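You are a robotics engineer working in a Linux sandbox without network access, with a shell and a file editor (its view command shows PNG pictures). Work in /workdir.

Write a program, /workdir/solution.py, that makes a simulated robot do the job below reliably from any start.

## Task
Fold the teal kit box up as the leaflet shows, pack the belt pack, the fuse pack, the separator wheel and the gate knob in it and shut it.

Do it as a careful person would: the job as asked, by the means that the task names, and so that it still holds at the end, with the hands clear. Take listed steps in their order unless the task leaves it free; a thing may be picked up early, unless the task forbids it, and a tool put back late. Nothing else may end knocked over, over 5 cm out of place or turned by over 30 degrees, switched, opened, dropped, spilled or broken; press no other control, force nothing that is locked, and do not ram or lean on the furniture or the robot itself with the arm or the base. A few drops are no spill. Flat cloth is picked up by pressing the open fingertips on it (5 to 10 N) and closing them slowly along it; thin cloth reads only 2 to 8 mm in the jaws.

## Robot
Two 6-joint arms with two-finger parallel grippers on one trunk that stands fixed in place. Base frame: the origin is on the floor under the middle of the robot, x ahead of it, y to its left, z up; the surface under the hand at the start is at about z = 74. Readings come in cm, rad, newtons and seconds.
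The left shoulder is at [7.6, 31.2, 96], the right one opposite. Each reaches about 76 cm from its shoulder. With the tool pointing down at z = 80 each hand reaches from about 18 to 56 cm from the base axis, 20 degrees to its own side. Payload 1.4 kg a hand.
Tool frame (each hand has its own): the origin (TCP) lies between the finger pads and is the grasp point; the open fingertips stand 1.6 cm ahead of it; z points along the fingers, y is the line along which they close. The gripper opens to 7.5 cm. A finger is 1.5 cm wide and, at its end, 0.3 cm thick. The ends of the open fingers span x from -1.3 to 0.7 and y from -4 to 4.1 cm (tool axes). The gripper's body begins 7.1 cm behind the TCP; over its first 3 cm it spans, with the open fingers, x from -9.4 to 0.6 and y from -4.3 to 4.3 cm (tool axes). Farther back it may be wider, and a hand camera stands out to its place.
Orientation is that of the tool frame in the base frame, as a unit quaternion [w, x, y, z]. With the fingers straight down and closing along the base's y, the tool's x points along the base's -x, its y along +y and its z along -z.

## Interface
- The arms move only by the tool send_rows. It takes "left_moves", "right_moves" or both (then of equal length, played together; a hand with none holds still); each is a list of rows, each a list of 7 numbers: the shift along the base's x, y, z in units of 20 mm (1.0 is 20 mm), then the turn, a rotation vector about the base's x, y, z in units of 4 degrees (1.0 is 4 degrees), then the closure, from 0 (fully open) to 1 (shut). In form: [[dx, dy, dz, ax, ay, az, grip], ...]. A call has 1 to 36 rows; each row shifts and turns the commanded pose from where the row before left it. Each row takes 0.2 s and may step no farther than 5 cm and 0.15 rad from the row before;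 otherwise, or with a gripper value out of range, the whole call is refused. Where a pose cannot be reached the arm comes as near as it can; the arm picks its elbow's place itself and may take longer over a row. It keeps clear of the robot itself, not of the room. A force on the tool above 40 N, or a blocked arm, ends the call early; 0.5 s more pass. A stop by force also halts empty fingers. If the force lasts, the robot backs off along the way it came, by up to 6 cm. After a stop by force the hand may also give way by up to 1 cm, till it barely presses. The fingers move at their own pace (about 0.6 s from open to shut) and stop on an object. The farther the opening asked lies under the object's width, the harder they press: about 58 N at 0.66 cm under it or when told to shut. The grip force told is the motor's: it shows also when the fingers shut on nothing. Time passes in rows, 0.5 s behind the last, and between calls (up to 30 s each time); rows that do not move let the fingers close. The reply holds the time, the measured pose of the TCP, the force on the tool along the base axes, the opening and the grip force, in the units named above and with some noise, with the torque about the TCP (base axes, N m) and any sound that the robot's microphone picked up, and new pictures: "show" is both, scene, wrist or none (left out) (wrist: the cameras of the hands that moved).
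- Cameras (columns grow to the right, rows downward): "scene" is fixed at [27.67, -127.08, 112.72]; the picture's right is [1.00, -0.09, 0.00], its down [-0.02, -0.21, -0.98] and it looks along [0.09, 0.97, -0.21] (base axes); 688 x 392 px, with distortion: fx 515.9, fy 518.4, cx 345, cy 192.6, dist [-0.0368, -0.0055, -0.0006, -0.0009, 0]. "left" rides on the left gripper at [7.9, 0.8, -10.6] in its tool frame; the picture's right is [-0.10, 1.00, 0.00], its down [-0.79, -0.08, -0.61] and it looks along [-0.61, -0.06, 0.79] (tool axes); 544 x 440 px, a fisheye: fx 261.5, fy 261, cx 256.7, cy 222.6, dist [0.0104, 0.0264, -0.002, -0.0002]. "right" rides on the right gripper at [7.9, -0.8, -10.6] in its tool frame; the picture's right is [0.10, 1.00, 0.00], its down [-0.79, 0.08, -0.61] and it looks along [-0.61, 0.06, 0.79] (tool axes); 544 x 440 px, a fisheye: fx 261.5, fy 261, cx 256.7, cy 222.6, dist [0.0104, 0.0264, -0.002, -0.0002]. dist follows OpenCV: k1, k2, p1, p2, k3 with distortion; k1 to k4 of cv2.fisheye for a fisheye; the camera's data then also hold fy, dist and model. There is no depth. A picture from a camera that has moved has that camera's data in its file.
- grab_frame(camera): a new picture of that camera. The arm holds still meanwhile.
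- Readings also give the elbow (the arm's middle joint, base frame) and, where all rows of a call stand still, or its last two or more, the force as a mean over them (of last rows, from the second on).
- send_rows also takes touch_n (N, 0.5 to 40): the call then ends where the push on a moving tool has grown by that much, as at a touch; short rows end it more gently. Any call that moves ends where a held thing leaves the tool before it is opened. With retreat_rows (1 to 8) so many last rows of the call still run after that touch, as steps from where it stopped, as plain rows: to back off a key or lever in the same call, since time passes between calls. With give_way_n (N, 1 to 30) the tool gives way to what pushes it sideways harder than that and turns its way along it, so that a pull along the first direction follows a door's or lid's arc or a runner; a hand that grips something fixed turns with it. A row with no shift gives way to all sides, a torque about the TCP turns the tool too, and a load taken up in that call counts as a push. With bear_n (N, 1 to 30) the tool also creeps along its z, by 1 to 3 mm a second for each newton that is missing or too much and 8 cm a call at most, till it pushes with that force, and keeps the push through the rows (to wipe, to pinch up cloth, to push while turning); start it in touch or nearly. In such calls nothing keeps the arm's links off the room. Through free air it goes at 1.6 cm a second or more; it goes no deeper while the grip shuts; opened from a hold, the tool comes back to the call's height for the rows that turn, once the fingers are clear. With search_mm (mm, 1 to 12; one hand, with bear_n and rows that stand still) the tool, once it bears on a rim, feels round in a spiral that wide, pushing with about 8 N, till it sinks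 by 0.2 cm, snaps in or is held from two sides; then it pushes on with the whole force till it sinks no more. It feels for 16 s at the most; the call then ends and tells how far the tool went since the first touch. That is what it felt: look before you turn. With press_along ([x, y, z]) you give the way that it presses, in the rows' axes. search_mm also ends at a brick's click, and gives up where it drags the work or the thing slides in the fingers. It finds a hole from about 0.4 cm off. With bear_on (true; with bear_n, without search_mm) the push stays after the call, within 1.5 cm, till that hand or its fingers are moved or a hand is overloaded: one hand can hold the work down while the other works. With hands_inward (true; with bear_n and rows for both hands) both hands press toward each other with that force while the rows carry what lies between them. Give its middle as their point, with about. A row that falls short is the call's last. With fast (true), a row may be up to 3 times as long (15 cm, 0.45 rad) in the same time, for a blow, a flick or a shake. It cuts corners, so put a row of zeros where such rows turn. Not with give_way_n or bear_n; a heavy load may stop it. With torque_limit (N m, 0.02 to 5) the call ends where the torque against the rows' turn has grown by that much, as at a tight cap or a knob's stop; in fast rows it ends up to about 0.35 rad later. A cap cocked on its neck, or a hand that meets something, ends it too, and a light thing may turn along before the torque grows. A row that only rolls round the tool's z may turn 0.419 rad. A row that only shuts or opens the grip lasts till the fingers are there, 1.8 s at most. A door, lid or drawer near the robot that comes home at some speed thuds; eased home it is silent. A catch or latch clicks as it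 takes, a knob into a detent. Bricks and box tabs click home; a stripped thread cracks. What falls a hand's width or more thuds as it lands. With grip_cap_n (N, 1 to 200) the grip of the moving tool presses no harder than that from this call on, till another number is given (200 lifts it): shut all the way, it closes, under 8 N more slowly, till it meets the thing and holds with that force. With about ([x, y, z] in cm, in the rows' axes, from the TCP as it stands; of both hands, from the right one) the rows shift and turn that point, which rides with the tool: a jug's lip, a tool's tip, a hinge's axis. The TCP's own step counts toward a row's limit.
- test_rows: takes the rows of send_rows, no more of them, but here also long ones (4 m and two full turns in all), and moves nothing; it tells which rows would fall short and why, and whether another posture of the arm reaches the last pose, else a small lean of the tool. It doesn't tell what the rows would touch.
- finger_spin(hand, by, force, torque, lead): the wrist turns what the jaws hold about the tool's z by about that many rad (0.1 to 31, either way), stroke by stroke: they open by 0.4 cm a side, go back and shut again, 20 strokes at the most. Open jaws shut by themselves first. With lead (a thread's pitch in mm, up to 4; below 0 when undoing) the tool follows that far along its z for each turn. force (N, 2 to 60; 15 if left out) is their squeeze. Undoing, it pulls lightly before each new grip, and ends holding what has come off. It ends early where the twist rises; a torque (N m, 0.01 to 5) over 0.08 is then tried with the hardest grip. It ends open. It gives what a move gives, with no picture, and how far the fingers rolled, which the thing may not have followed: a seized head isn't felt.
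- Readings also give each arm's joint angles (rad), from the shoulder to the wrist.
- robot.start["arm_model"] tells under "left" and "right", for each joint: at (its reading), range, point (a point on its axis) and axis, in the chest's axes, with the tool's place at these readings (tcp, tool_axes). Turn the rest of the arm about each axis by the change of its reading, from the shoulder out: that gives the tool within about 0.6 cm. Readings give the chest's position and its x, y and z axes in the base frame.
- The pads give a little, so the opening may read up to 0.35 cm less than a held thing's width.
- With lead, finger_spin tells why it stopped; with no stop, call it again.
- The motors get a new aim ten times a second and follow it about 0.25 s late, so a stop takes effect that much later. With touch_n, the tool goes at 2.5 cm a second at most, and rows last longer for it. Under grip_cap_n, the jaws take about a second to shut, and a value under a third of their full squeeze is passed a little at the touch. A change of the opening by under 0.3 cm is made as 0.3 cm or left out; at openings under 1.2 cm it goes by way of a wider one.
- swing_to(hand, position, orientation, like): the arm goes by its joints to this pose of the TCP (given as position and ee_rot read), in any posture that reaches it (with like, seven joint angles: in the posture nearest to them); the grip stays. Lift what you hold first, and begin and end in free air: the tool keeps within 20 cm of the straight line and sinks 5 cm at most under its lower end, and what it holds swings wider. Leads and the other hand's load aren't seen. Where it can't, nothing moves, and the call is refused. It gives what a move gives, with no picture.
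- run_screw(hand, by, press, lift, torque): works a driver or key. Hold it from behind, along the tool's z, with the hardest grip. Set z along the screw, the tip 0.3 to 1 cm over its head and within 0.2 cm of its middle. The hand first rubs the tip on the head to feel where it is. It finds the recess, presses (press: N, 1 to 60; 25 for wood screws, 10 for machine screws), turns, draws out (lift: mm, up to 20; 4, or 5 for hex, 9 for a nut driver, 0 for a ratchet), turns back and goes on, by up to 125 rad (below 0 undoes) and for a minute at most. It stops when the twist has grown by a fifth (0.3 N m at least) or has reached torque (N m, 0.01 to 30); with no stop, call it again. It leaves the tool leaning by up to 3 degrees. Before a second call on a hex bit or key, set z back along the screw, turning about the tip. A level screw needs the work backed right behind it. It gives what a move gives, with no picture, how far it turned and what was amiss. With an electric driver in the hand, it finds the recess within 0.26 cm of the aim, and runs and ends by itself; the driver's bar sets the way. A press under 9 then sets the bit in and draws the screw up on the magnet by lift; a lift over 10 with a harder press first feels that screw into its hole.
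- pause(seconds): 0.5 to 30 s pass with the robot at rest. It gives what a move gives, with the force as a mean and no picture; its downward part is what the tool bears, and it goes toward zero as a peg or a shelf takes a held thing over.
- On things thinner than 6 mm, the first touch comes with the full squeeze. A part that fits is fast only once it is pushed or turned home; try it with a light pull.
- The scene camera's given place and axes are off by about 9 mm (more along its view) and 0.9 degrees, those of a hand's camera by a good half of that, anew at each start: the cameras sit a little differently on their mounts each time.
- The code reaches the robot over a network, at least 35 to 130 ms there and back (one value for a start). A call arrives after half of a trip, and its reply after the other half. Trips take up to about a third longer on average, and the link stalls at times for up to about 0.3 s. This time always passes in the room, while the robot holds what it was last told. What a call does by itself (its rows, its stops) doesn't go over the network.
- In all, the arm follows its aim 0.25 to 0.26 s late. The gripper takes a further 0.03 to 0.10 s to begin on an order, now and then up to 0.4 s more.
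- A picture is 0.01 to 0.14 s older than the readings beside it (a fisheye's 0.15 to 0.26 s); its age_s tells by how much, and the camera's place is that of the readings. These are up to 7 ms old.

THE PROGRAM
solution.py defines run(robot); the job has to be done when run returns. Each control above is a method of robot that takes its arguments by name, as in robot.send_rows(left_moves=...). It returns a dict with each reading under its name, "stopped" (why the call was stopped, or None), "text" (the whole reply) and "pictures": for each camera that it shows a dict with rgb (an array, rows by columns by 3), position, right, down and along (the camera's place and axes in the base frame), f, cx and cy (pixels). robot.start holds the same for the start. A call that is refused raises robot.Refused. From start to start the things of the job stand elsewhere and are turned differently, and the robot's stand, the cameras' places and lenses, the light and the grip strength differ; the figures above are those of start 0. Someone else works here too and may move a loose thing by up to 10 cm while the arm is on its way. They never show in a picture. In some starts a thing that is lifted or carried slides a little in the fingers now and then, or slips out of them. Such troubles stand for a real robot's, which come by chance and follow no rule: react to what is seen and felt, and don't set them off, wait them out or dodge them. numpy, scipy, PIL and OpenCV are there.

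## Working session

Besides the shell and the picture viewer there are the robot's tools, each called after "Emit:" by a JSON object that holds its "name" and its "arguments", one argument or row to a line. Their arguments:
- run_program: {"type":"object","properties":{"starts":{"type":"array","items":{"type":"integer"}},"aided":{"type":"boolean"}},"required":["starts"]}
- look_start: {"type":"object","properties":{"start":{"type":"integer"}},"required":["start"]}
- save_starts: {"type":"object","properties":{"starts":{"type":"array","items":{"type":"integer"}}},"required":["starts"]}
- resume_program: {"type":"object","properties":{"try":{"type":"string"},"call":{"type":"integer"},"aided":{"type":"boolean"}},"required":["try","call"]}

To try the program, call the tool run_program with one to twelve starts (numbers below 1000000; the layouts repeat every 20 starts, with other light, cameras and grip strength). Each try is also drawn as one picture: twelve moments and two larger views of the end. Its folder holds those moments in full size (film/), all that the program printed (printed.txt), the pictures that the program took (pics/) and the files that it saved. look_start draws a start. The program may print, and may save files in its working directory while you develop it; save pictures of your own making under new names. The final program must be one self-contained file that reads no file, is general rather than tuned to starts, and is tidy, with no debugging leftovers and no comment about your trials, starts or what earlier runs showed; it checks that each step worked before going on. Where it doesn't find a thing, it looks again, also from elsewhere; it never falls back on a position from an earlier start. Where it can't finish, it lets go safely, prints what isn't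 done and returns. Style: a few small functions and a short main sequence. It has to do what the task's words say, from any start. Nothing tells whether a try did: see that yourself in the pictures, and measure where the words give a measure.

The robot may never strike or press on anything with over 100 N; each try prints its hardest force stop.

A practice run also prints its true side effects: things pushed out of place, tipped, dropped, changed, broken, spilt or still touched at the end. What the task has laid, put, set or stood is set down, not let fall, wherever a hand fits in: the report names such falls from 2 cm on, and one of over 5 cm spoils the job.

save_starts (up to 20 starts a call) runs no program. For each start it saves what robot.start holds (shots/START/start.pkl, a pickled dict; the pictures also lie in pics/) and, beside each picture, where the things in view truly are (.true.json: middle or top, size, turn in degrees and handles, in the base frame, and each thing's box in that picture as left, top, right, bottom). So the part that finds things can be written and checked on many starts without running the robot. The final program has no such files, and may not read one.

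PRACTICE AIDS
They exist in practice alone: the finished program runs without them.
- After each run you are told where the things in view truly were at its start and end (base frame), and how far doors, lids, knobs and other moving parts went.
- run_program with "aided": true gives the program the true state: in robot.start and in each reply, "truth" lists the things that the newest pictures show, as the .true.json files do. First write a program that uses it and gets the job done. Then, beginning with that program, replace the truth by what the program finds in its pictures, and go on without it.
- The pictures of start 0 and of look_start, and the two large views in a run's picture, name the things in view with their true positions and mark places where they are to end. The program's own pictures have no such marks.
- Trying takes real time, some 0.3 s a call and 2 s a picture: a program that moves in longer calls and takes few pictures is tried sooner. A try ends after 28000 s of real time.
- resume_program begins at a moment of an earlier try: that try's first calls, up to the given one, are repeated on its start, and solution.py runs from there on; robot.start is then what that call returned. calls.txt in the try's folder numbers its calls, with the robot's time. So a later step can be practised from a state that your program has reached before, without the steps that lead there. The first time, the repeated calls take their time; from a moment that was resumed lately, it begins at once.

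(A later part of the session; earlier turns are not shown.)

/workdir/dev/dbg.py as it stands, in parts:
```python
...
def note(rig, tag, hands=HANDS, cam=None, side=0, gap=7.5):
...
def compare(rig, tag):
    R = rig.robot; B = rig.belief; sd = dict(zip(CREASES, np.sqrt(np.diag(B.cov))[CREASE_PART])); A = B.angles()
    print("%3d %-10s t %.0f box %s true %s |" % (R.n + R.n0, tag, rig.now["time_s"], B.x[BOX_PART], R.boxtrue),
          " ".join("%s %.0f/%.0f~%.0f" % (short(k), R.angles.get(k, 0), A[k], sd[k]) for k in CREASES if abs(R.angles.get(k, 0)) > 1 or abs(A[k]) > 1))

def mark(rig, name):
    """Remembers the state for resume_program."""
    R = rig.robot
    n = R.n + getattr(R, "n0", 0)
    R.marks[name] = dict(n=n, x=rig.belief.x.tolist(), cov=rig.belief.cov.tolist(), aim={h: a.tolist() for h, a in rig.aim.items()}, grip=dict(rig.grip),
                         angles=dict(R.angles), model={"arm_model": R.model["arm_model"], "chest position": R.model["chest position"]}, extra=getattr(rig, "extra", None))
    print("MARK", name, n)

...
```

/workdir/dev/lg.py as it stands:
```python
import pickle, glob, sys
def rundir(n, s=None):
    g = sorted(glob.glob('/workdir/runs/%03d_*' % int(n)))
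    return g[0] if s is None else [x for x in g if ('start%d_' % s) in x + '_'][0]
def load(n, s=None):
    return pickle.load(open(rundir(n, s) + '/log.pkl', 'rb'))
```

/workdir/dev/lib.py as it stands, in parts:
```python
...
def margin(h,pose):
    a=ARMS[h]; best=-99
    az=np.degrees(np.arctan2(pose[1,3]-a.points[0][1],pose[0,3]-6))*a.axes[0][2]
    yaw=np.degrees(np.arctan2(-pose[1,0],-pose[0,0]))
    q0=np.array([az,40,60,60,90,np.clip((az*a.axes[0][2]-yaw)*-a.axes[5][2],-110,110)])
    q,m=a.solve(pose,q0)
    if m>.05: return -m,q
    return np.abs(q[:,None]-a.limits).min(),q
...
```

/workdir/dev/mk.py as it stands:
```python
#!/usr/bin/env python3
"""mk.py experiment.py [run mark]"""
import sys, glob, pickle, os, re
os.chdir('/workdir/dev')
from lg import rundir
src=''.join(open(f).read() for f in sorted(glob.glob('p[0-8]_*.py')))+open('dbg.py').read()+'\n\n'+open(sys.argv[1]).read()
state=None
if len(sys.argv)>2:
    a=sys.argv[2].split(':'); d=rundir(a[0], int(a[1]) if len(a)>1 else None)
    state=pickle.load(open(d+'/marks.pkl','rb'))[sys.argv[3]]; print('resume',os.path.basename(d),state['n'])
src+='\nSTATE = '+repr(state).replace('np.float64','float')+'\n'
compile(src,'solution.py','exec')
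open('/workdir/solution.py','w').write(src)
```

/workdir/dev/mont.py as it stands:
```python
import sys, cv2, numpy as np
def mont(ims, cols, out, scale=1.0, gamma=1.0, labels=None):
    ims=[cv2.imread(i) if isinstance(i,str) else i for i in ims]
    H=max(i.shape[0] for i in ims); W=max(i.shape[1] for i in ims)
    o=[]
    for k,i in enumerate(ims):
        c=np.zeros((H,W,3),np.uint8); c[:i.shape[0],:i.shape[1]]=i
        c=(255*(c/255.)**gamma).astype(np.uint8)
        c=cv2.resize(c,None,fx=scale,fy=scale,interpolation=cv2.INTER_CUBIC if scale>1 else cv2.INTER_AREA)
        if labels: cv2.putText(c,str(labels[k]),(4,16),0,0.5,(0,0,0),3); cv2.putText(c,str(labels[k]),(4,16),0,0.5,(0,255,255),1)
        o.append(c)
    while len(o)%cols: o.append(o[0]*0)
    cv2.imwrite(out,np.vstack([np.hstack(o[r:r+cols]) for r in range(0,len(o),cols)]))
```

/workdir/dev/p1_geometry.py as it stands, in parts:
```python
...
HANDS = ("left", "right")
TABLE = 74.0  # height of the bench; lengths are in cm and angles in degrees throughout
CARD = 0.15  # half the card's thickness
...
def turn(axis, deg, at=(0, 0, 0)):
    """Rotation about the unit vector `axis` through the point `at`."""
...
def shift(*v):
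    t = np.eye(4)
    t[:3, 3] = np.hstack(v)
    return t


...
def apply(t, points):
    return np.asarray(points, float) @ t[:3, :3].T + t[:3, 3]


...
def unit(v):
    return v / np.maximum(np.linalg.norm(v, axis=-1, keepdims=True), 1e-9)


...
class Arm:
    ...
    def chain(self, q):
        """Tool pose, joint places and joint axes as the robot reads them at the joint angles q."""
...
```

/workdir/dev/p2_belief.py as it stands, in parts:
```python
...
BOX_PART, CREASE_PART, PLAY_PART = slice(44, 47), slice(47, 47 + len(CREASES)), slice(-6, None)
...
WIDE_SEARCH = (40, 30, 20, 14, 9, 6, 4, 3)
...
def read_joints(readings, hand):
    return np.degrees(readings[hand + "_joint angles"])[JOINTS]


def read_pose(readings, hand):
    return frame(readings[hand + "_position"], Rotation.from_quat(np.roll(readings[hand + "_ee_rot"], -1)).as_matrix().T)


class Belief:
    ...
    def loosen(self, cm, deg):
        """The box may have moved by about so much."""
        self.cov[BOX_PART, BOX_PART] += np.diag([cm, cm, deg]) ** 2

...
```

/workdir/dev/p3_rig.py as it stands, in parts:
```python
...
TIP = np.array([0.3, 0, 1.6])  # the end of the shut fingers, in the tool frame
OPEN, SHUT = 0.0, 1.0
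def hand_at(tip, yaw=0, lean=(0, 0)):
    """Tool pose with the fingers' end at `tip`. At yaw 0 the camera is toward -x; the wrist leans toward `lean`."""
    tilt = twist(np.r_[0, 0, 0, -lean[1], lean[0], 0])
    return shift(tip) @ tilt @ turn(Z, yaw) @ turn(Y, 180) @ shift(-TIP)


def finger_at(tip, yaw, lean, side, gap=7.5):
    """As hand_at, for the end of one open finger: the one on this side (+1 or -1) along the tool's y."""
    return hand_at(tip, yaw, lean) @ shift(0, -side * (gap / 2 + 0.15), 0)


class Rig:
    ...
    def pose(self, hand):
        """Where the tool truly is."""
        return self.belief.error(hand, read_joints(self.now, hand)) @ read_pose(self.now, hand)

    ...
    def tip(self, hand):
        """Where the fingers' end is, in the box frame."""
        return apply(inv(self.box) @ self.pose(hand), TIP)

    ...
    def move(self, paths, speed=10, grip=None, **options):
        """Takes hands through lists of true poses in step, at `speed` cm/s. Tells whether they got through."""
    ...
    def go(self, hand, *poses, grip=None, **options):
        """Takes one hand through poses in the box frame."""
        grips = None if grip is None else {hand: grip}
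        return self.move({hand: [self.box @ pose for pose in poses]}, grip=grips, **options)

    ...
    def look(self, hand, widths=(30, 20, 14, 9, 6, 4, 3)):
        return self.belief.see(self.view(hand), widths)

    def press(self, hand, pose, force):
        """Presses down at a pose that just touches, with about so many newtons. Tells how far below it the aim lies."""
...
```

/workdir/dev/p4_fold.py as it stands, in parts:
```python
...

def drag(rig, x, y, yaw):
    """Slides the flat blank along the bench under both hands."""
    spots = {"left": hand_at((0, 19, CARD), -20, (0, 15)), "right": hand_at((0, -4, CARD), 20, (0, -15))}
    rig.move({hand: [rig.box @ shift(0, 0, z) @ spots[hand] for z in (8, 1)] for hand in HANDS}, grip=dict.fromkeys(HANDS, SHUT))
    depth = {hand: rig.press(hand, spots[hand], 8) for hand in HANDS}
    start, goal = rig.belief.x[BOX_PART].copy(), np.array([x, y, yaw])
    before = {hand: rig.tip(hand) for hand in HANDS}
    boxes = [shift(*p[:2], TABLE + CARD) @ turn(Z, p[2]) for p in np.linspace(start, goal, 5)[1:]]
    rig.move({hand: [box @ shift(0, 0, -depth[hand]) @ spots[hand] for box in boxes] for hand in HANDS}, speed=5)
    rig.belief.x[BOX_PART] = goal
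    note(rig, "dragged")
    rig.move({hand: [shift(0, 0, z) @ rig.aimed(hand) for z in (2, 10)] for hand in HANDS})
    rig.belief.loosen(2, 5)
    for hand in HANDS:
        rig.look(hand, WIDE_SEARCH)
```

View /workdir/runs/019_start7/film.png

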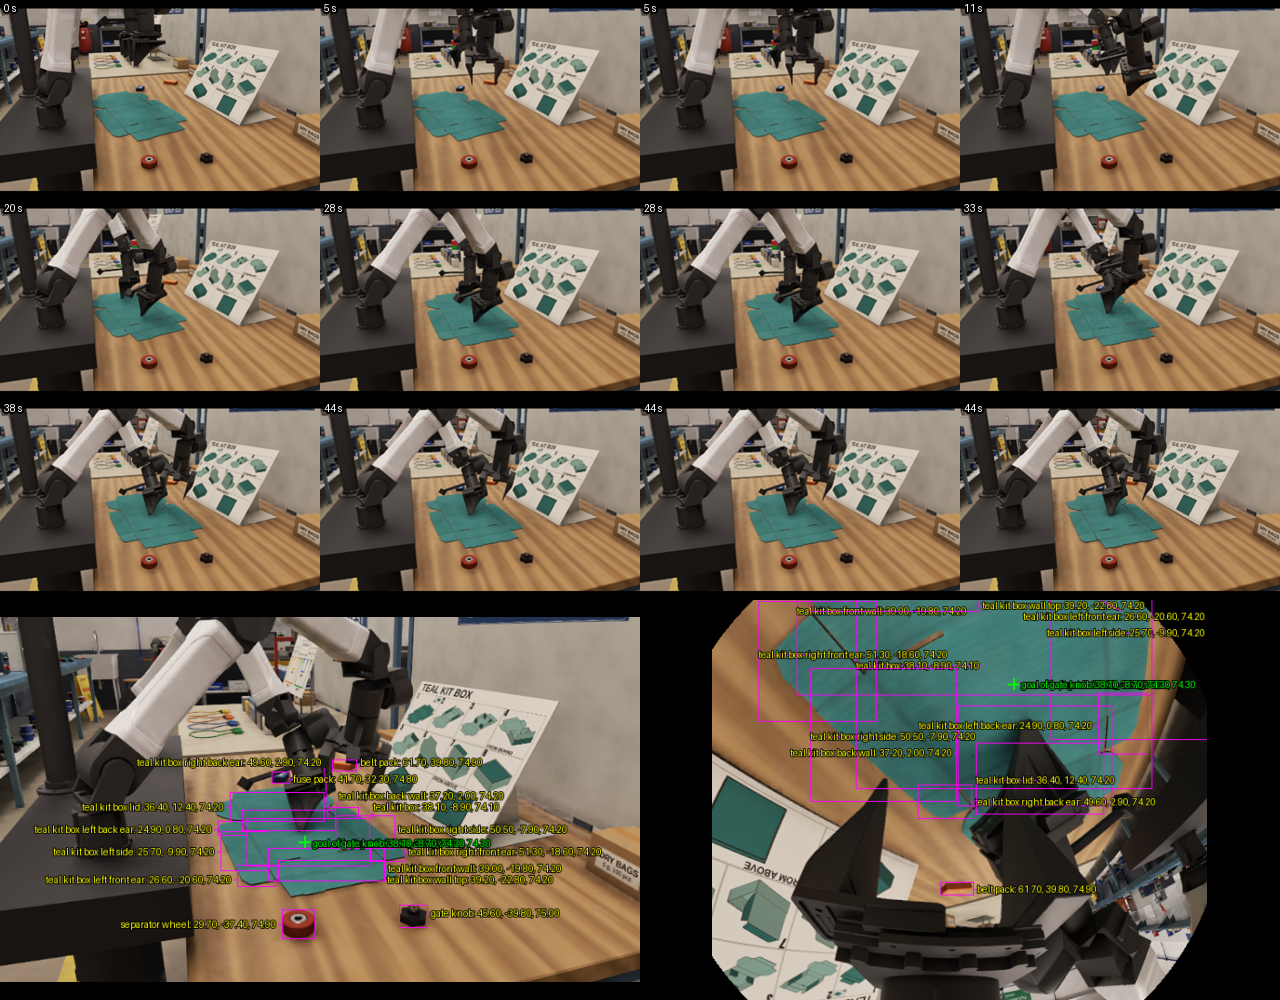

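```bash
cd /workdir/dev; cat > e13.py <<'E'
def still(rig, hand, rows=3, **options):
    rig.now = rig.robot.send_rows(**{hand + "_moves": [[0] * 6 + [float(rig.grip[hand])]] * rows}, **options)

def main(rig):
    at = lambda u, z: finger_at((u, 0, z), 90, (5, -8), -1)
    rig.go("left", hand_at((0, 16, 10), -90, (-10, 20)))
    rig.go("right", at(16.5, 9), grip=OPEN)
    note(rig, "air", ["right"], side=-1)
    still(rig, "right", 2, bear_n=3, press_along=[0, -1, 0])
    note(rig, "along-y", ["right"], side=-1)
    rig.aim["right"] = read_pose(rig.now, "right")
    rig.go("right", at(16.5, 8), grip=OPEN)
    note(rig, "air", ["right"], side=-1)
    H = hand_at((-1, 0, CARD), -90, (-25, 10))
    rig.go("left", shift(0, 0, 8) @ H, shift(0, 0, 0.5) @ H, grip=SHUT)
    note(rig, "over", ["left"])
    rig.press("left", H, 22)
    note(rig, "held", ["left"], cam="right")
    mark(rig, "held")
E
./mk.py e13.py 18 drag
```

```text
resume 018_start7 26
```

Emit:
{"name": "resume_program", "arguments": {
  "try": "018_start7",
  "call": 26,
  "aided": true
}}

```text
start 7: the program crashed; ended at 33 s after 1 calls; force stops 0; side effects: none; picture: runs/020_start7/film.png
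truly, at the start (base frame, cm): teal kit box middle [33.8, -2.8, 74.1], turned 13.0 degrees; belt pack middle [61.7, 39.8, 74.9], turned -46.0 degrees; teal kit box inside top [33.7, -2.6, 74.3], turned 13.0 degrees; fuse pack middle [41.7, 32.3, 74.8], turned -117.0 degrees; separator wheel middle [29.7, -37.4, 74.9], turned 55.0 degrees; gate knob middle [45.6, -39.8, 75.0], turned 88.0 degrees; teal kit box back wall middle [31.3, 7.9, 74.1], turned to -0.0 degrees (shut 90.0, open 0.0); teal kit box lid middle [29.0, 18.0, 74.1], turned to 0.0 degrees (shut 90.0, open 0.0); teal kit box front wall middle [36.2, -13.4, 74.1], turned to -0.0 degrees (shut 90.0, open 0.0); teal kit box wall top middle [36.9, -16.4, 74.1], turned to -0.0 degrees (shut 90.0, open 0.0); teal kit box left front ear middle [24.1, -16.0, 74.1], turned to -0.0 degrees (shut 90.0, open 0.0); teal kit box right lid wing middle [39.9, 20.9, 74.1], turned to 0.0 degrees (shut 90.0, open 0.0); teal kit box inner wall middle [37.6, -19.4, 74.1], turned to -0.0 degrees (shut 90.0, open 0.0); teal kit box right back ear middle [43.4, 10.5, 74.1], turned to 0.0 degrees (shut 90.0, open 0.0); teal kit box left lid wing middle [17.9, 15.8, 74.1], turned to 0.0 degrees (shut 90.0, open 0.0); teal kit box left side middle [21.7, -5.6, 74.1], turned to 0.0 degrees (shut 90.0, open 0.0)
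truly, at the end (base frame, cm): teal kit box middle [37.7, -7.1, 74.2], turned 5.0 degrees; belt pack middle [61.7, 39.8, 74.9], turned -46.0 degrees; teal kit box inside top [37.7, -7.0, 74.3], turned 5.0 degrees; fuse pack middle [41.7, 32.3, 74.8], turned -117.0 degrees; separator wheel middle [29.7, -37.4, 74.9], turned 55.0 degrees; gate knob middle [45.6, -39.8, 75.0], turned 88.0 degrees; teal kit box lid middle [36.0, 14.1, 74.1], turned to 0.0 degrees (shut 90.0, open 0.0); teal kit box front wall middle [38.6, -18.0, 74.2], turned to 0.0 degrees (shut 90.0, open 0.0); teal kit box back wall middle [36.9, 3.8, 74.2], turned to -0.0 degrees (shut 90.0, open 0.0); teal kit box wall top middle [38.9, -21.1, 74.2], turned to 0.0 degrees (shut 90.0, open 0.0); teal kit box left lid wing middle [24.7, 13.6, 74.2], turned to 0.5 degrees (shut 90.0, open 0.0); teal kit box inner wall middle [39.1, -24.1, 74.2], turned to 0.0 degrees (shut 90.0, open 0.0); teal kit box right side middle [50.1, -6.1, 74.2], turned to 0.1 degrees (shut 90.0, open 0.0); teal kit box right front ear middle [51.0, -16.9, 74.2], turned to 0.0 degrees (shut 90.0, open 0.0); teal kit box left back ear middle [24.5, 2.6, 74.2], turned to 0.1 degrees (shut 90.0, open 0.0); teal kit box right lid wing middle [47.3, 15.4, 74.2], turned to 0.2 degrees (shut 90.0, open 0.0)
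truly, parts that move: teal kit box back wall turns from 90 (shut) to 0 (open) degrees: -0 at the start, -0 to -0 on the way, -0 at the end; teal kit box lid turns from 90 (shut) to 0 (open) degrees: 0 at the start, 0 to 0 on the way, 0 at the end; teal kit box front wall turns from 90 (shut) to 0 (open) degrees: -0 at the start, -0 to -0 on the way, 0 at the end; teal kit box wall top turns from 90 (shut) to 0 (open) degrees: -0 at the start, -0 to -0 on the way, 0 at the end; teal kit box left front ear turns from 90 (shut) to 0 (open) degrees: -0 at the start, -0 to -0 on the way, -0 at the end; teal kit box right lid wing turns from 90 (shut) to 0 (open) degrees: 0 at the start, 0 to 0.2 on the way, 0.2 at the end; teal kit box inner wall turns from 90 (shut) to 0 (open) degrees: -0 at the start, -0 to -0 on the way, 0 at the end; teal kit box right back ear turns from 90 (shut) to 0 (open) degrees: 0 at the start, 0 to 0.1 on the way, 0.1 at the end
Traceback (most recent call last):
  File "solution.py", line 716, in run
    main(rig)
    ~~~~^^^^^
  File "solution.py", line 727, in main
    rig.go("right", at(16.5, 9), grip=OPEN)
    ~~~~~~^^^^^^^^^^^^^^^^^^^^^^^^^^^^^^^^^
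  File "solution.py", line 503, in go
    return self.move({hand: [self.box @ pose for pose in poses]}, grip=grips, **options)
           ~~~~~~~~~^^^^^^^^^^^^^^^^^^^^^^^^^^^^^^^^^^^^^^^^^^^^^^^^^^^^^^^^^^^^^^^^^^^^
  File "solution.py", line 481, in move
    aims = {hand: self.as_read(hand, [moved(a @ shift(TIP), step * (i + 1) / n) @ shift(-TIP)
                  ~~~~~~~~~~~~^^^^^^^^^^^^^^^^^^^^^^^^^^^^^^^^^^^^^^^^^^^^^^^^^^^^^^^^^^^^^^^
  File "solution.py", line 469, in as_read
    raise Failed(f"a place is out of the {hand} arm's reach")
<run_path>.Failed: a place is out of the right arm's reach
```

```bash
cd /workdir/dev; cat > t7.py <<'E'
from lib import *
def ok(h,p):
    m,q=margin(h,p); return m>3 and q[2]>=32
for h,yaw,side,v in (("right",90,-1,0),("left",-90,1,22),("left",-90,1,0)):
  print(h,"far edge, max outward lean for tip z=0 / z=7 (lean toward own side 0, 15)")
  for by in (-20,-14,-8,-2,4):
    row=[]
    for bx in (33,35,37,39):
        B=shift(bx,by,TABLE); r=[]
        for lv in (0,15):
          for z in (0,7):
            s=1 if h=="left" else -1
            L=[l for l in range(-30,50,2) if ok(h,B@finger_at((16.3,v,z),yaw,(l,s*lv),side))]
            r.append(max(L) if L else None)
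        row.append(str(r))
    print("  y",by,*row)
for h in HANDS: print(h,ARMS[h].limits.round(0).tolist(),ARMS[h].points.round(1).tolist(), ARMS[h].tool.round(2).tolist())
E
python3 t7.py
```

```text
right far edge, max outward lean for tip z=0 / z=7 (lean toward own side 0, 15)
  y -20 [22, 16, 24, 18] [18, 14, 20, 16] [14, 10, 18, 14] [10, 8, 14, 10]
  y -14 [18, 14, 22, 18] [14, 10, 20, 14] [10, 8, 16, 12] [6, 4, 12, 8]
  y -8 [12, 8, 20, 16] [8, 6, 16, 12] [4, 2, 12, 8] [0, -4, 6, 4]
  y -2 [4, 0, 14, 10] [0, -4, 10, 6] [-6, -8, 4, 2] [-10, -12, 0, -2]
  y 4 [-8, -12, 6, 2] [-14, -16, 0, -2] [-18, -20, -4, -6] [-22, -24, -8, -10]
left far edge, max outward lean for tip z=0 / z=7 (lean toward own side 0, 15)
  y -20 [4, 0, 14, 10] [0, -4, 10, 6] [-6, -8, 4, 2] [-10, -12, 0, -2]
  y -14 [12, 8, 20, 16] [8, 6, 16, 12] [4, 2, 12, 8] [0, -4, 6, 4]
  y -8 [18, 14, 22, 18] [14, 10, 20, 14] [10, 8, 16, 12] [6, 4, 12, 8]
  y -2 [22, 16, 24, 18] [18, 14, 20, 16] [14, 10, 18, 14] [10, 8, 14, 10]
  y 4 [24, 18, 24, 18] [20, 16, 20, 16] [16, 12, 18, 14] [14, 10, 14, 10]
left far edge, max outward lean for tip z=0 / z=7 (lean toward own side 0, 15)
  y -20 [None, None, None, None] [None, None, None, None] [None, None, None, None] [None, None, None, None]
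  y -14 [None, None, -18, -20] [None, None, -22, -26] [None, None, -28, -30] [None, None, None, None]
  y -8 [-20, -22, -2, -6] [-24, -26, -6, -10] [-30, -30, -12, -14] [None, None, -16, -18]
  y -2 [-4, -6, 8, 6] [-8, -12, 4, 0] [-14, -16, 0, -4] [-18, -20, -4, -8]
  y 4 [6, 4, 16, 14] [2, 0, 12, 8] [-2, -4, 8, 4] [-6, -8, 2, 0]
left [[-148.0, 173.0], [-88.0, 118.0], [2.0, 175.0], [-88.0, 88.0], [2.0, 178.0], [-118.0, 118.0]] [[6.0, 30.0, 91.9], [8.0, 29.6, 96.0], [17.0, 27.7, 120.7], [41.6, 22.4, 119.3], [45.5, 21.6, 111.9], [41.7, 22.5, 108.3]] [[-1.0, 0.01, 0.01, 37.41], [0.01, 1.0, 0.0, 22.55], [-0.01, 0.0, -1.0, 95.2], [0.0, 0.0, 0.0, 1.0]]
right [[-148.0, 173.0], [-88.0, 118.0], [2.0, 175.0], [-88.0, 88.0], [2.0, 178.0], [-118.0, 118.0]] [[6.0, -30.0, 91.9], [7.4, -28.6, 96.0], [13.2, -23.0, 121.1], [31.1, -5.6, 124.9], [34.0, -2.8, 117.6], [31.2, -5.5, 114.0]] [[-1.0, -0.01, 0.01, 26.94], [-0.01, 1.0, 0.0, -5.53], [-0.01, 0.0, -1.0, 100.86], [0.0, 0.0, 0.0, 1.0]]
```

```bash
cd /workdir/dev; cat >> lib.py <<'E'

# ---- rough shape of an arm, as spheres (offline planning only)
def _toolspheres():
    S=[]
    for x in (-8,-5.5,-3,-0.7):
        for y in (-2.9,0,2.9): S.append((x,y,-8.6,1.7))
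    for x in (-6,-2.5):
        for y in (-3.5,0,3.5): S.append((x,y,-11,2))
    S+= [(-4.3,0,-14,3.2),(2.5,0,-10,1.8),(5,0,-10.5,2),(8.3,0,-11,2.8)]
    return np.array(S,float)
TOOLS=_toolspheres()
def spheres(h,pose,gap=7.5,q=None):
    if q is None: m,q=margin(h,pose)
    tool,P,A=ARMS[h].chain(q)
    S=[np.c_[apply(pose,TOOLS[:,:3]),TOOLS[:,3]]]
    F=[(x,s*(gap/2+0.15+0.07*(1.6-z)),z,0.3+0.07*(1.6-z)) for s in (-1,1) for z in (1.3,0,-1.5,-3,-4.5,-6) for x in np.arange(0.3,-1.3-(1.6-z)*0.93,-1.2)]
    F=np.array(F); S.append(np.c_[apply(pose,F[:,:3]),F[:,3]])
    c=P[5]-pose[:3,2]*3.6; out=unit(P[4]-c)
    S.append([[*(c+out*k),3.1] for k in (0,2.5,4.5)])
    S.append([[*(P[3]+A[3]*k),3.2] for k in (-1.5,1.5)])
    S.append([[*((P[3]+P[4])/2),2.8]])
    S.append([[*(P[2]+(P[3]-P[2])*t),3.2] for t in np.linspace(0,0.9,8)])
    S.append([[*(P[1]+(P[2]-P[1])*t),3.5] for t in np.linspace(0,1,8)])
    return np.vstack(S)
def gap_between(a,b):
    d=np.linalg.norm(a[:,None,:3]-b[None,:,:3],axis=-1)-a[:,None,3]-b[None,:,3]
    i,j=np.unravel_index(d.argmin(),d.shape); return d.min(),i,j
def plate_gap(a):
    a=a[:-8]; d=np.c_[np.maximum(a[:,0]-17,0),np.maximum(np.maximum(80-a[:,2],a[:,2]-86),0)]
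    return (np.linalg.norm(d,axis=1)-a[:,3]).min()
def check(B,left=None,right=None,gl=0,gr=7.5):
    out=[];S={}
    for h,p,g in (("left",left,gl),("right",right,gr)):
        if p is None: continue
        m,q=margin(h,B@p); S[h]=spheres(h,B@p,g,q)
        out.append("%s lim %.0f elbow %.0f plate %.1f low %.1f"%(h[0],m,q[2],plate_gap(S[h]),(S[h][:len(TOOLS),2]-S[h][:len(TOOLS),3]).min()-TABLE))
    if len(S)==2: out.append("apart %.1f (%d,%d)"%gap_between(S["left"],S["right"]))
    return " | ".join(out)
E
cat > t8.py <<'E'
from lib import *
L=load(19)
for i in (3,4,5):
    r=L[i][2]
    S={h:spheres(h,read_pose(r,h),r[h+"_grip_width"],read_joints(r,h)) for h in HANDS}
    print(i,gap_between(S["left"],S["right"]),len(S["left"]),len(TOOLS))
B=shift(36,-11.5,TABLE)
for lv in (10,20,30):
  print("far lift",check(B,hand_at((-1,0,0),-90,(-25,lv)),finger_at((15.3,0,0),90,(12,-15),-1)))
  print("far 55",check(B,hand_at((-1,0,0),-90,(-25,lv)),finger_at((12.5,0,3),90,(12,-15),-1)))
  print("far 137",check(B,hand_at((-1,0,0),-90,(-25,lv)),finger_at((7,0,2.5),90,(12,-15),-1)))
  print("far 137 shut",check(B,hand_at((-1,0,0),-90,(-25,lv)),hand_at((7,0,2.5),90,(20,-15)),gr=0))
for bx in (36,39):
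 B=shift(bx,-11.5,TABLE)
 for l in ((0,30),(10,35),(15,40)):
  print("near lift",check(B,hand_at((1,0,0),-90,l),finger_at((-15.3,0,0),90,(-8,-10),1)))
  print("near 137",check(B,hand_at((1,0,0),-90,l),finger_at((-7,0,2.5),90,(-20,-15),1)))
E
python3 t8.py
```

```text
3 (np.float64(1.6112054028387761), np.int64(0), np.int64(59)) 102 22
4 (np.float64(1.3711981086204732), np.int64(0), np.int64(59)) 102 22
5 (np.float64(1.412328422876099), np.int64(0), np.int64(59)) 102 22
far lift l lim 63 elbow 79 plate 7.3 low 6.3 | r lim 23 elbow 58 plate 22.2 low 7.8 | apart 6.7 (83,99)
far 55 l lim 63 elbow 79 plate 7.3 low 6.3 | r lim 25 elbow 70 plate 23.6 low 10.8 | apart 6.0 (11,62)
far 137 l lim 63 elbow 79 plate 7.3 low 6.3 | r lim 37 elbow 90 plate 18.2 low 10.3 | apart 0.6 (11,67)
far 137 shut l lim 63 elbow 79 plate 7.3 low 6.3 | r lim 17 elbow 62 plate 22.9 low 9.1 | apart 7.1 (83,99)
far lift l lim 69 elbow 94 plate 7.1 low 5.2 | r lim 23 elbow 58 plate 22.2 low 7.8 | apart 8.2 (51,51)
far 55 l lim 69 elbow 94 plate 7.1 low 5.2 | r lim 25 elbow 70 plate 23.6 low 10.8 | apart 6.0 (11,63)
far 137 l lim 69 elbow 94 plate 7.1 low 5.2 | r lim 37 elbow 90 plate 18.2 low 10.3 | apart 0.6 (11,64)
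far 137 shut l lim 69 elbow 94 plate 7.1 low 5.2 | r lim 17 elbow 62 plate 22.9 low 9.1 | apart 7.5 (5,11)
far lift l lim 69 elbow 106 plate 7.0 low 3.1 | r lim 23 elbow 58 plate 22.2 low 7.8 | apart 8.2 (51,51)
far 55 l lim 69 elbow 106 plate 7.0 low 3.1 | r lim 25 elbow 70 plate 23.6 low 10.8 | apart 6.0 (11,64)
far 137 l lim 69 elbow 106 plate 7.0 low 3.1 | r lim 37 elbow 90 plate 18.2 low 10.3 | apart 0.6 (11,64)
far 137 shut l lim 69 elbow 106 plate 7.0 low 3.1 | r lim 17 elbow 62 plate 22.9 low 9.1 | apart 7.7 (51,51)
near lift l lim 65 elbow 81 plate 14.5 low 4.1 | r lim 32 elbow 143 plate 0.5 low 8.6 | apart 3.3 (12,15)
near 137 l lim 65 elbow 81 plate 14.5 low 4.1 | r lim 34 elbow 141 plate 6.5 low 10.4 | apart -1.8 (15,41)
near lift l lim 57 elbow 75 plate 16.8 low 2.8 | r lim 32 elbow 143 plate 0.5 low 8.6 | apart 5.5 (15,49)
near 137 l lim 57 elbow 75 plate 16.8 low 2.8 | r lim 34 elbow 141 plate 6.5 low 10.4 | apart -1.3 (15,42)
near lift l lim 49 elbow 74 plate 17.9 low 1.4 | r lim 32 elbow 143 plate 0.5 low 8.6 | apart 6.4 (9,42)
near 137 l lim 49 elbow 74 plate 17.9 low 1.4 | r lim 34 elbow 141 plate 6.5 low 10.4 | apart 0.0 (6,35)
near lift l lim 60 elbow 72 plate 17.5 low 4.1 | r lim 37 elbow 138 plate 3.4 low 8.6 | apart 3.3 (12,15)
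near 137 l lim 60 elbow 72 plate 17.5 low 4.1 | r lim 40 elbow 135 plate 9.3 low 10.4 | apart -1.8 (15,41)
near lift l lim 53 elbow 64 plate 19.8 low 2.8 | r lim 37 elbow 138 plate 3.4 low 8.6 | apart 5.5 (15,49)
near 137 l lim 53 elbow 64 plate 19.8 low 2.8 | r lim 40 elbow 135 plate 9.3 low 10.4 | apart -1.3 (15,42)
near lift l lim 48 elbow 63 plate 19.6 low 1.4 | r lim 37 elbow 138 plate 3.4 low 8.6 | apart 6.4 (9,42)
near 137 l lim 48 elbow 63 plate 19.6 low 1.4 | r lim 40 elbow 135 plate 9.3 low 10.4 | apart 0.0 (6,35)
```

```bash
cd /workdir/dev; python3 - <<'E'
s=open('p4_fold.py').read()
i=s.index('def drag(')
s=s[:i]+'''def drag(rig, x, y, yaw):
    """Slides the flat blank along the bench under both hands."""
    spots = {"left": hand_at((0, 19, CARD), -20, (0, 15)), "right": hand_at((0, -4, CARD), 20, (0, -15))}
    rig.move({hand: [rig.box @ shift(0, 0, z) @ spots[hand] for z in (8, 1)] for hand in HANDS}, grip=dict.fromkeys(HANDS, SHUT))
    depth = {hand: rig.press(hand, spots[hand], 8) for hand in HANDS}
    held = np.array([rig.tip(hand)[:2] @ (1, 1j) for hand in HANDS])
    place, goal = rig.belief.x[BOX_PART], np.array([x, y, yaw])
    aim = place.copy()
    for _ in range(3):
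        way = np.linspace(aim, aim + goal - place, 4)[1:]
        aim = way[-1]
        rig.move({hand: [shift(*p[:2], TABLE + CARD - depth[hand]) @ turn(Z, p[2]) @ spots[hand] for p in way] for hand in HANDS}, speed=5)
        tips = np.array([apply(rig.pose(hand), TIP)[:2] @ (1, 1j) for hand in HANDS])
        angle = np.angle(np.diff(tips) / np.diff(held))[0]
        middle = tips.mean() - held.mean() * np.exp(1j * angle)
        place[:] = middle.real, middle.imag, np.degrees(angle)
        print("   drag", place)
        if np.abs((goal - place) / (0.5, 0.7, 2)).max() < 1:
            break
    rig.move({hand: [shift(0, 0, z) @ rig.pose(hand) for z in (1, 10)] for hand in HANDS})
    rig.belief.loosen(2, 5)
    for hand in HANDS:
        rig.look(hand, WIDE_SEARCH)
'''
open('p4_fold.py','w').write(s)
E
cat > e13.py <<'E'
def still(rig, hand, rows=3, **options):
    rig.now = rig.robot.send_rows(**{hand + "_moves": [[0] * 6 + [float(rig.grip[hand])]] * rows}, **options)

def main(rig):
    drag(rig, 36, -11.5, 0); compare(rig, "drag"); mark(rig, "drag")
    at = lambda u, z: finger_at((u, 0, z), 90, (10, -15), -1)
    rig.go("left", hand_at((0, 16, 10), -90, (-10, 20)))
    rig.go("right", at(15, 7), grip=OPEN)
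    note(rig, "air", ["right"], side=-1)
    still(rig, "right", 2, bear_n=3, press_along=[0, -1, 0])
    note(rig, "along-y", ["right"], side=-1)
    rig.aim["right"] = read_pose(rig.now, "right")
    rig.go("right", at(16.5, 4), grip=OPEN)
    note(rig, "air", ["right"], side=-1)
    H = hand_at((-1, 0, CARD), -90, (-25, 15))
    rig.go("left", shift(0, 0, 8) @ H, shift(0, 0, 0.5) @ H, grip=SHUT)
    note(rig, "over", ["left"])
    rig.press("left", H, 22)
    note(rig, "held", ["left"], cam="right")
    mark(rig, "held")
E
./mk.py e13.py 18 survey
```

```text
resume 018_start7 16
```

Emit:
{"name": "resume_program", "arguments": {
  "try": "018_start7",
  "call": 16,
  "aided": true
}}

```text
start 7: the program ran to its end; ended at 43 s after 19 calls; force stops 0; side effects: kit box is still touched; picture: runs/021_start7/film.png
truly, at the start (base frame, cm): teal kit box middle [33.8, -2.8, 74.1], turned 13.0 degrees; belt pack middle [61.7, 39.8, 74.9], turned -46.0 degrees; teal kit box inside top [33.7, -2.6, 74.3], turned 13.0 degrees; fuse pack middle [41.7, 32.3, 74.8], turned -117.0 degrees; separator wheel middle [29.7, -37.4, 74.9], turned 55.0 degrees; gate knob middle [45.6, -39.8, 75.0], turned 88.0 degrees; teal kit box back wall middle [31.3, 7.9, 74.1], turned to -0.0 degrees (shut 90.0, open 0.0); teal kit box lid middle [29.0, 18.0, 74.1], turned to 0.0 degrees (shut 90.0, open 0.0); teal kit box front wall middle [36.2, -13.4, 74.1], turned to -0.0 degrees (shut 90.0, open 0.0); teal kit box wall top middle [36.9, -16.4, 74.1], turned to -0.0 degrees (shut 90.0, open 0.0); teal kit box left front ear middle [24.1, -16.0, 74.1], turned to -0.0 degrees (shut 90.0, open 0.0); teal kit box right lid wing middle [39.9, 20.9, 74.1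], turned to 0.0 degrees (shut 90.0, open 0.0); teal kit box inner wall middle [37.6, -19.4, 74.1], turned to -0.0 degrees (shut 90.0, open 0.0); teal kit box right back ear middle [43.4, 10.5, 74.1], turned to 0.0 degrees (shut 90.0, open 0.0); teal kit box left lid wing middle [17.9, 15.8, 74.1], turned to 0.0 degrees (shut 90.0, open 0.0); teal kit box left side middle [21.7, -5.6, 74.1], turned to 0.0 degrees (shut 90.0, open 0.0)
truly, at the end (base frame, cm): teal kit box middle [36.4, -11.1, 74.1], turned 3.0 degrees; belt pack middle [61.7, 39.8, 74.9], turned -46.0 degrees; teal kit box inside top [36.4, -10.9, 74.3], turned 3.0 degrees; fuse pack middle [41.7, 32.3, 74.8], turned -117.0 degrees; separator wheel middle [29.7, -37.4, 74.9], turned 55.0 degrees; gate knob middle [45.6, -39.8, 75.0], turned 88.0 degrees; teal kit box right side middle [48.8, -10.4, 74.2], turned to 0.1 degrees (shut 90.0, open 0.0); teal kit box back wall middle [35.9, -0.2, 74.1], turned to 0.0 degrees (shut 90.0, open 0.0); teal kit box left side middle [24.0, -11.7, 74.2], turned to 0.2 degrees (shut 90.0, open 0.0); teal kit box right back ear middle [48.3, 0.3, 74.2], turned to 0.2 degrees (shut 90.0, open 0.0); teal kit box front wall middle [37.0, -22.0, 74.2], turned to 0.0 degrees (shut 90.0, open 0.0); teal kit box right front ear middle [49.4, -21.2, 74.2], turned to 0.1 degrees (shut 90.0, open 0.0); teal kit box left back ear middle [23.5, -1.0, 74.2], turned to 0.0 degrees (shut 90.0, open 0.0); teal kit box wall top middle [37.2, -25.1, 74.2], turned to 0.0 degrees (shut 90.0, open 0.0); teal kit box left front ear middle [24.6, -22.4, 74.2], turned to 0.1 degrees (shut 90.0, open 0.0); teal kit box inner wall middle [37.3, -28.1, 74.2], turned to 0.0 degrees (shut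 90.0, open 0.0)
truly, parts that move: teal kit box back wall turns from 90 (shut) to 0 (open) degrees: -0 at the start, -0 to -0 on the way, 0 at the end; teal kit box lid turns from 90 (shut) to 0 (open) degrees: 0 at the start, 0 to 0 on the way, 0 at the end; teal kit box front wall turns from 90 (shut) to 0 (open) degrees: -0 at the start, -0 to 0.1 on the way, 0 at the end; teal kit box wall top turns from 90 (shut) to 0 (open) degrees: -0 at the start, -0 to -0 on the way, 0 at the end; teal kit box left front ear turns from 90 (shut) to 0 (open) degrees: -0 at the start, -0 to 0.1 on the way, 0.1 at the end; teal kit box right lid wing turns from 90 (shut) to 0 (open) degrees: 0 at the start, 0 to 0.3 on the way, 0.3 at the end; teal kit box inner wall turns from 90 (shut) to 0 (open) degrees: -0 at the start, -0 to -0 on the way, 0 at the end; teal kit box right back ear turns from 90 (shut) to 0 (open) degrees: 0 at the start, 0 to 0.2 on the way, 0.2 at the end
   drag [ 35.76 -10.67   3.48]
   drag [ 36.03 -11.64   0.75]
 27 drag       t 28 box [ 36.32 -10.54   2.71] true ([36.0, -10.6, 74.2], 3.0, 0) | 
MARK drag 27
 29 air        r [15.19  0.16  7.08] off [0.19 0.16 0.09] F [-6. -2.  0.]
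 30 along-y    r [14.84 -0.26  6.8 ] off [-0.16 -0.26 -0.21] F [ 7.  2. -0.]
 31 air        r [16.4  -0.15  4.41] off [-0.1  -0.15  0.4 ] F [-8. -2.  1.]
   ! 32 ['left hand : row 7 (row 7: the arm would meet the other arm; short by 1.1 cm and 0.017 rad)']
 32 over       l [-0.85  4.54  8.68] off [0. 0. 0.] F [-3.  5.  0.]
 34 held       l [-0.55  0.6   0.02] off [0.43 0.62 1.05] F [-7.  6. 17.] | newi=1 ([36.4, -11.1, 74.1], 3.0, 0)
MARK held 35
```

```bash
cd /workdir/dev; cat > t8.py <<'E'
from lib import *
L=load(21)
for i in range(len(L)-5,len(L)-1):
    r=L[i][2]
    if "left_position" not in r: continue
    S={h:spheres(h,read_pose(r,h),r[h+"_grip_width"],read_joints(r,h)) for h in HANDS}
    d,a,b=gap_between(S["left"],S["right"])
    print(i,d,a,b,len(S["left"]),S["left"][a],S["right"][b], read_joints(r,"left"),read_joints(r,"right"))
E
python3 t8.py
```

```text
15 10.219243687348438 2 2 102 [36.29  1.43 96.49  1.7 ] [47.32 -4.56 91.2   1.7 ] [ 40.68  17.42 114.59  28.19  80.27 -46.01] [ 23.78  63.31  47.33  74.08  72.71 -68.98]
16 4.218221789187997 82 88 102 [ 30.97  -8.66 102.46   3.1 ] [ 35.31 -17.08 107.03   3.2 ] [ 57.12  32.37  97.29  25.5   96.49 -34.21] [ 23.78  63.43  47.33  74.08  72.82 -68.98]
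17 8.043521600114143 83 100 102 [24.65 -8.74 98.17  3.2 ] [ 26.33 -21.03 106.13   3.5 ] [ 62.28  50.59  88.52  17.19 106.23 -30.19] [ 23.78  63.43  47.33  74.08  72.82 -68.98]
18 8.055894927124019 83 100 102 [24.68 -8.8  98.05  3.2 ] [ 26.33 -21.03 106.13   3.5 ] [ 62.28  50.88  88.29  17.19 106.68 -30.19] [ 23.78  63.43  47.33  74.08  72.82 -68.98]
```

View /workdir/runs/021_start7/film.png

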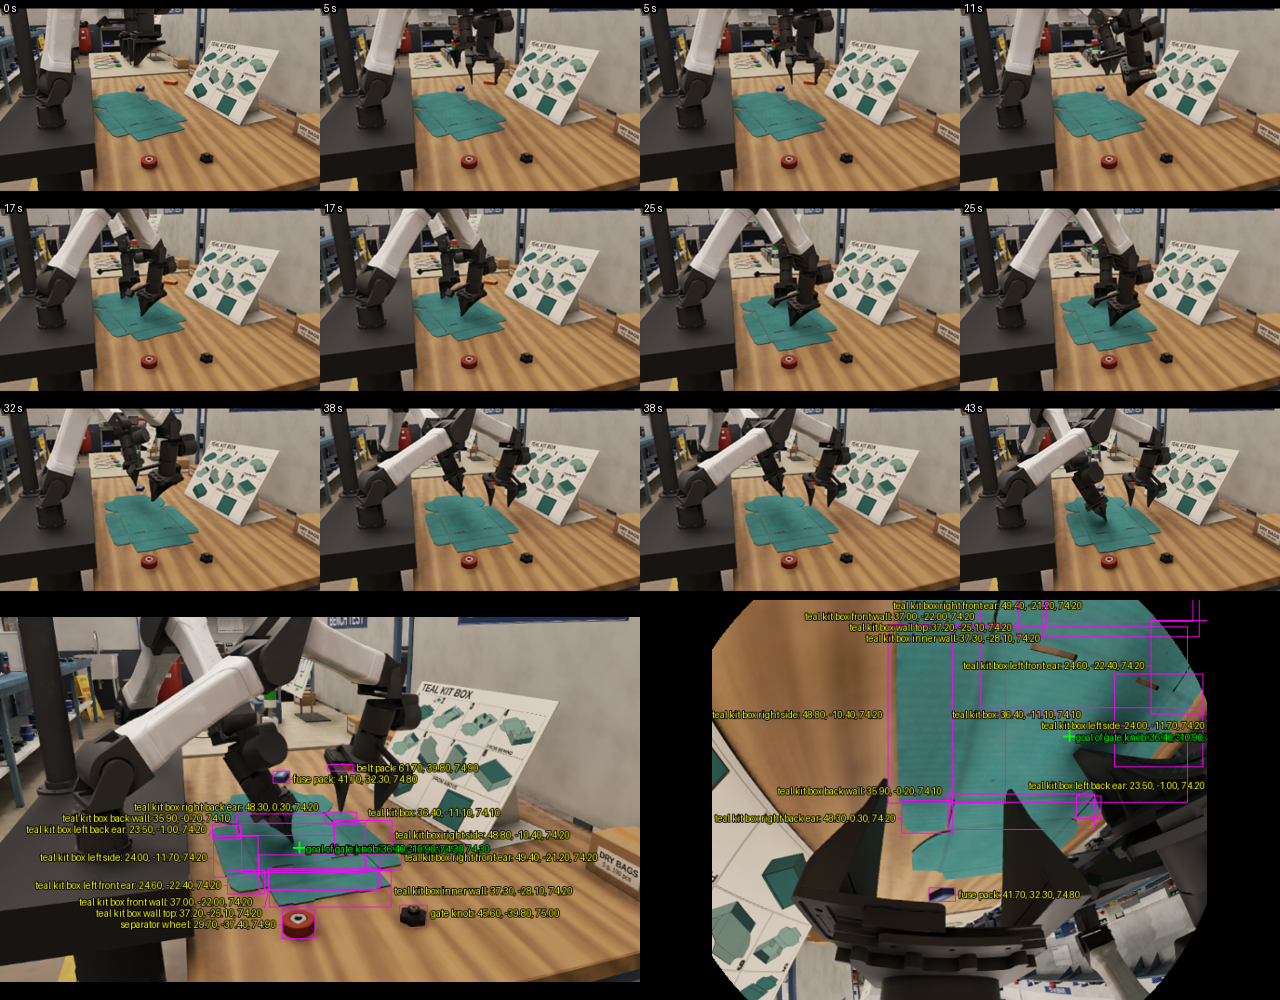

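```bash
cd /workdir/dev; sed -i 's/S.append(\[\[\*(P\[3\]+A\[3\]\*k),3.2\]/S.append([[*(P[3]+A[3]*k),4.4]/; s/(P\[3\]-P\[2\])\*t),3.2\]/(P[3]-P[2])*t),4.5]/; s/(P\[2\]-P\[1\])\*t),3.5\]/(P[2]-P[1])*t),4.5]/' lib.py; cat > e13.py <<'E'
def main(rig):
    at = lambda u, z: finger_at((u, 0, z), 90, (10, -15), -1)
    rig.belief.loosen(0.5, 1); rig.look("right"); compare(rig, "look")
    rig.go("right", at(16.5, 1), at(16.5, -0.7), speed=4)
    note(rig, "down", ["right"], side=-1)
    rig.go("right", at(12, -0.7), speed=3)
    note(rig, "in", side=-1, cam="right")
    mark(rig, "in")
    for u, z in ((11.5, 0.8), (11, 1.8), (10.5, 2.8), (9.5, 3.5)):
        rig.go("right", at(u, z), speed=3)
        note(rig, "lift", side=-1, cam="right")
E
./mk.py e13.py 21 held
```

```text
resume 021_start7 35
```

Emit:
{"name": "resume_program", "arguments": {
  "try": "021_start7",
  "call": 35,
  "aided": true
}}

```text
start 7: the program ran to its end; ended at 52 s after 12 calls; force stops 0; side effects: kit box is still touched; picture: runs/022_start7/film.png
truly, at the start (base frame, cm): teal kit box middle [33.8, -2.8, 74.1], turned 13.0 degrees; belt pack middle [61.7, 39.8, 74.9], turned -46.0 degrees; teal kit box inside top [33.7, -2.6, 74.3], turned 13.0 degrees; fuse pack middle [41.7, 32.3, 74.8], turned -117.0 degrees; separator wheel middle [29.7, -37.4, 74.9], turned 55.0 degrees; gate knob middle [45.6, -39.8, 75.0], turned 88.0 degrees; teal kit box back wall middle [31.3, 7.9, 74.1], turned to -0.0 degrees (shut 90.0, open 0.0); teal kit box lid middle [29.0, 18.0, 74.1], turned to 0.0 degrees (shut 90.0, open 0.0); teal kit box front wall middle [36.2, -13.4, 74.1], turned to -0.0 degrees (shut 90.0, open 0.0); teal kit box wall top middle [36.9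, -16.4, 74.1], turned to -0.0 degrees (shut 90.0, open 0.0); teal kit box left front ear middle [24.1, -16.0, 74.1], turned to -0.0 degrees (shut 90.0, open 0.0); teal kit box right lid wing middle [39.9, 20.9, 74.1], turned to 0.0 degrees (shut 90.0, open 0.0); teal kit box inner wall middle [37.6, -19.4, 74.1], turned to -0.0 degrees (shut 90.0, open 0.0); teal kit box right back ear middle [43.4, 10.5, 74.1], turned to 0.0 degrees (shut 90.0, open 0.0); teal kit box left lid wing middle [17.9, 15.8, 74.1], turned to 0.0 degrees (shut 90.0, open 0.0); teal kit box left side middle [21.7, -5.6, 74.1], turned to 0.0 degrees (shut 90.0, open 0.0)
truly, at the end (base frame, cm): teal kit box middle [36.5, -11.1, 74.1], turned 3.0 degrees; teal kit box inside top [36.5, -10.9, 74.3], turned 3.0 degrees; fuse pack middle [41.7, 32.3, 74.8], turned -117.0 degrees; separator wheel middle [29.7, -37.4, 74.9], turned 55.0 degrees; gate knob middle [45.6, -39.8, 75.0], turned 88.0 degrees; teal kit box right side middle [48.9, -10.5, 74.2], turned to 1.2 degrees (shut 90.0, open 0.0); teal kit box back wall middle [35.9, -0.2, 74.1], turned to 0.0 degrees (shut 90.0, open 0.0); teal kit box left side middle [24.1, -11.7, 74.2], turned to 0.2 degrees (shut 90.0, open 0.0); teal kit box front wall middle [37.1, -22.0, 74.1], turned to -0.0 degrees (shut 90.0, open 0.0); teal kit box right front ear middle [49.4, -21.2, 74.2], turned to 0.1 degrees (shut 90.0, open 0.0); teal kit box right back ear middle [48.3, 0.3, 74.2], turned to 0.2 degrees (shut 90.0, open 0.0); teal kit box left back ear middle [23.6, -1.0, 74.2], turned to 0.0 degrees (shut 90.0, open 0.0); teal kit box wall top middle [37.2, -25.1, 74.2], turned to 0.0 degrees (shut 90.0, open 0.0); teal kit box left front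 ear middle [24.7, -22.5, 74.2], turned to 0.1 degrees (shut 90.0, open 0.0); teal kit box inner wall middle [37.4, -28.1, 74.2], turned to 0.0 degrees (shut 90.0, open 0.0); teal kit box lid middle [35.4, 10.2, 74.2], turned to -0.0 degrees (shut 90.0, open 0.0)
truly, parts that move: teal kit box back wall turns from 90 (shut) to 0 (open) degrees: -0 at the start, -0 to -0 on the way, 0 at the end; teal kit box lid turns from 90 (shut) to 0 (open) degrees: 0 at the start, 0 to 0 on the way, -0 at the end; teal kit box front wall turns from 90 (shut) to 0 (open) degrees: -0 at the start, -0 to 0.1 on the way, -0 at the end; teal kit box wall top turns from 90 (shut) to 0 (open) degrees: -0 at the start, -0 to -0 on the way, 0 at the end; teal kit box left front ear turns from 90 (shut) to 0 (open) degrees: -0 at the start, -0 to 0.1 on the way, 0.1 at the end; teal kit box right lid wing turns from 90 (shut) to 0 (open) degrees: 0 at the start, 0 to 0.3 on the way, 0.3 at the end; teal kit box inner wall turns from 90 (shut) to 0 (open) degrees: -0 at the start, -0 to -0 on the way, 0 at the end; teal kit box right back ear turns from 90 (shut) to 0 (open) degrees: 0 at the start, 0 to 0.2 on the way, 0.2 at the end
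 36 look       t 43 box [ 36.78 -10.88   2.81] true ([36.4, -11.1, 74.1], 3.0, 0) | 
 37 down       r [16.45 -0.09  0.03] off [-0.05 -0.11  0.73] F [-6. -2.  5.]
 38 in         l [-4.33  0.75 -1.74] off [0.54 0.58 0.92] F [-6.  3. 15.] r [15.19  0.21  0.04] off [3.22 0.25 0.75] F [9. 1. 3.] | newi=1 ([36.5, -11.1, 74.1], 3.0, 0)
MARK in 39
 40 lift       l [-4.32  0.74 -1.74] off [0.55 0.57 0.92] F [-7.  3. 17.] r [12.03 -0.22  0.8 ] off [ 0.54 -0.21  0.01] F [ 6.  1. -2.] | newi=1 fasi=1 ([36.5, -11.1, 74.1], 3.0, 0)
 42 lift       l [-4.28  0.76 -1.74] off [0.59 0.59 0.92] F [-5.  3. 16.] r [11.31 -0.22  1.83] off [ 0.32 -0.22  0.03] F [ 7.  3. -2.] | newi=1 fasi=1 ([36.5, -11.1, 74.1], 3.0, 0)
 44 lift       l [-4.27  0.76 -1.74] off [0.6  0.59 0.92] F [-5.  4. 16.] r [10.87 -0.3   2.82] off [ 0.38 -0.3   0.02] F [ 5.  2. -2.] | newi=1 fasi=1 ([36.5, -11.1, 74.1], 3.0, 0)
 46 lift       l [-4.26  0.75 -1.74] off [0.61 0.58 0.92] F [-5.  3. 16.] r [ 9.6  -0.41  3.4 ] off [ 0.1  -0.41 -0.1 ] F [ 6.  2. -1.] | newi=1 fasi=1 ([36.5, -11.1, 74.1], 3.0, 0)
```

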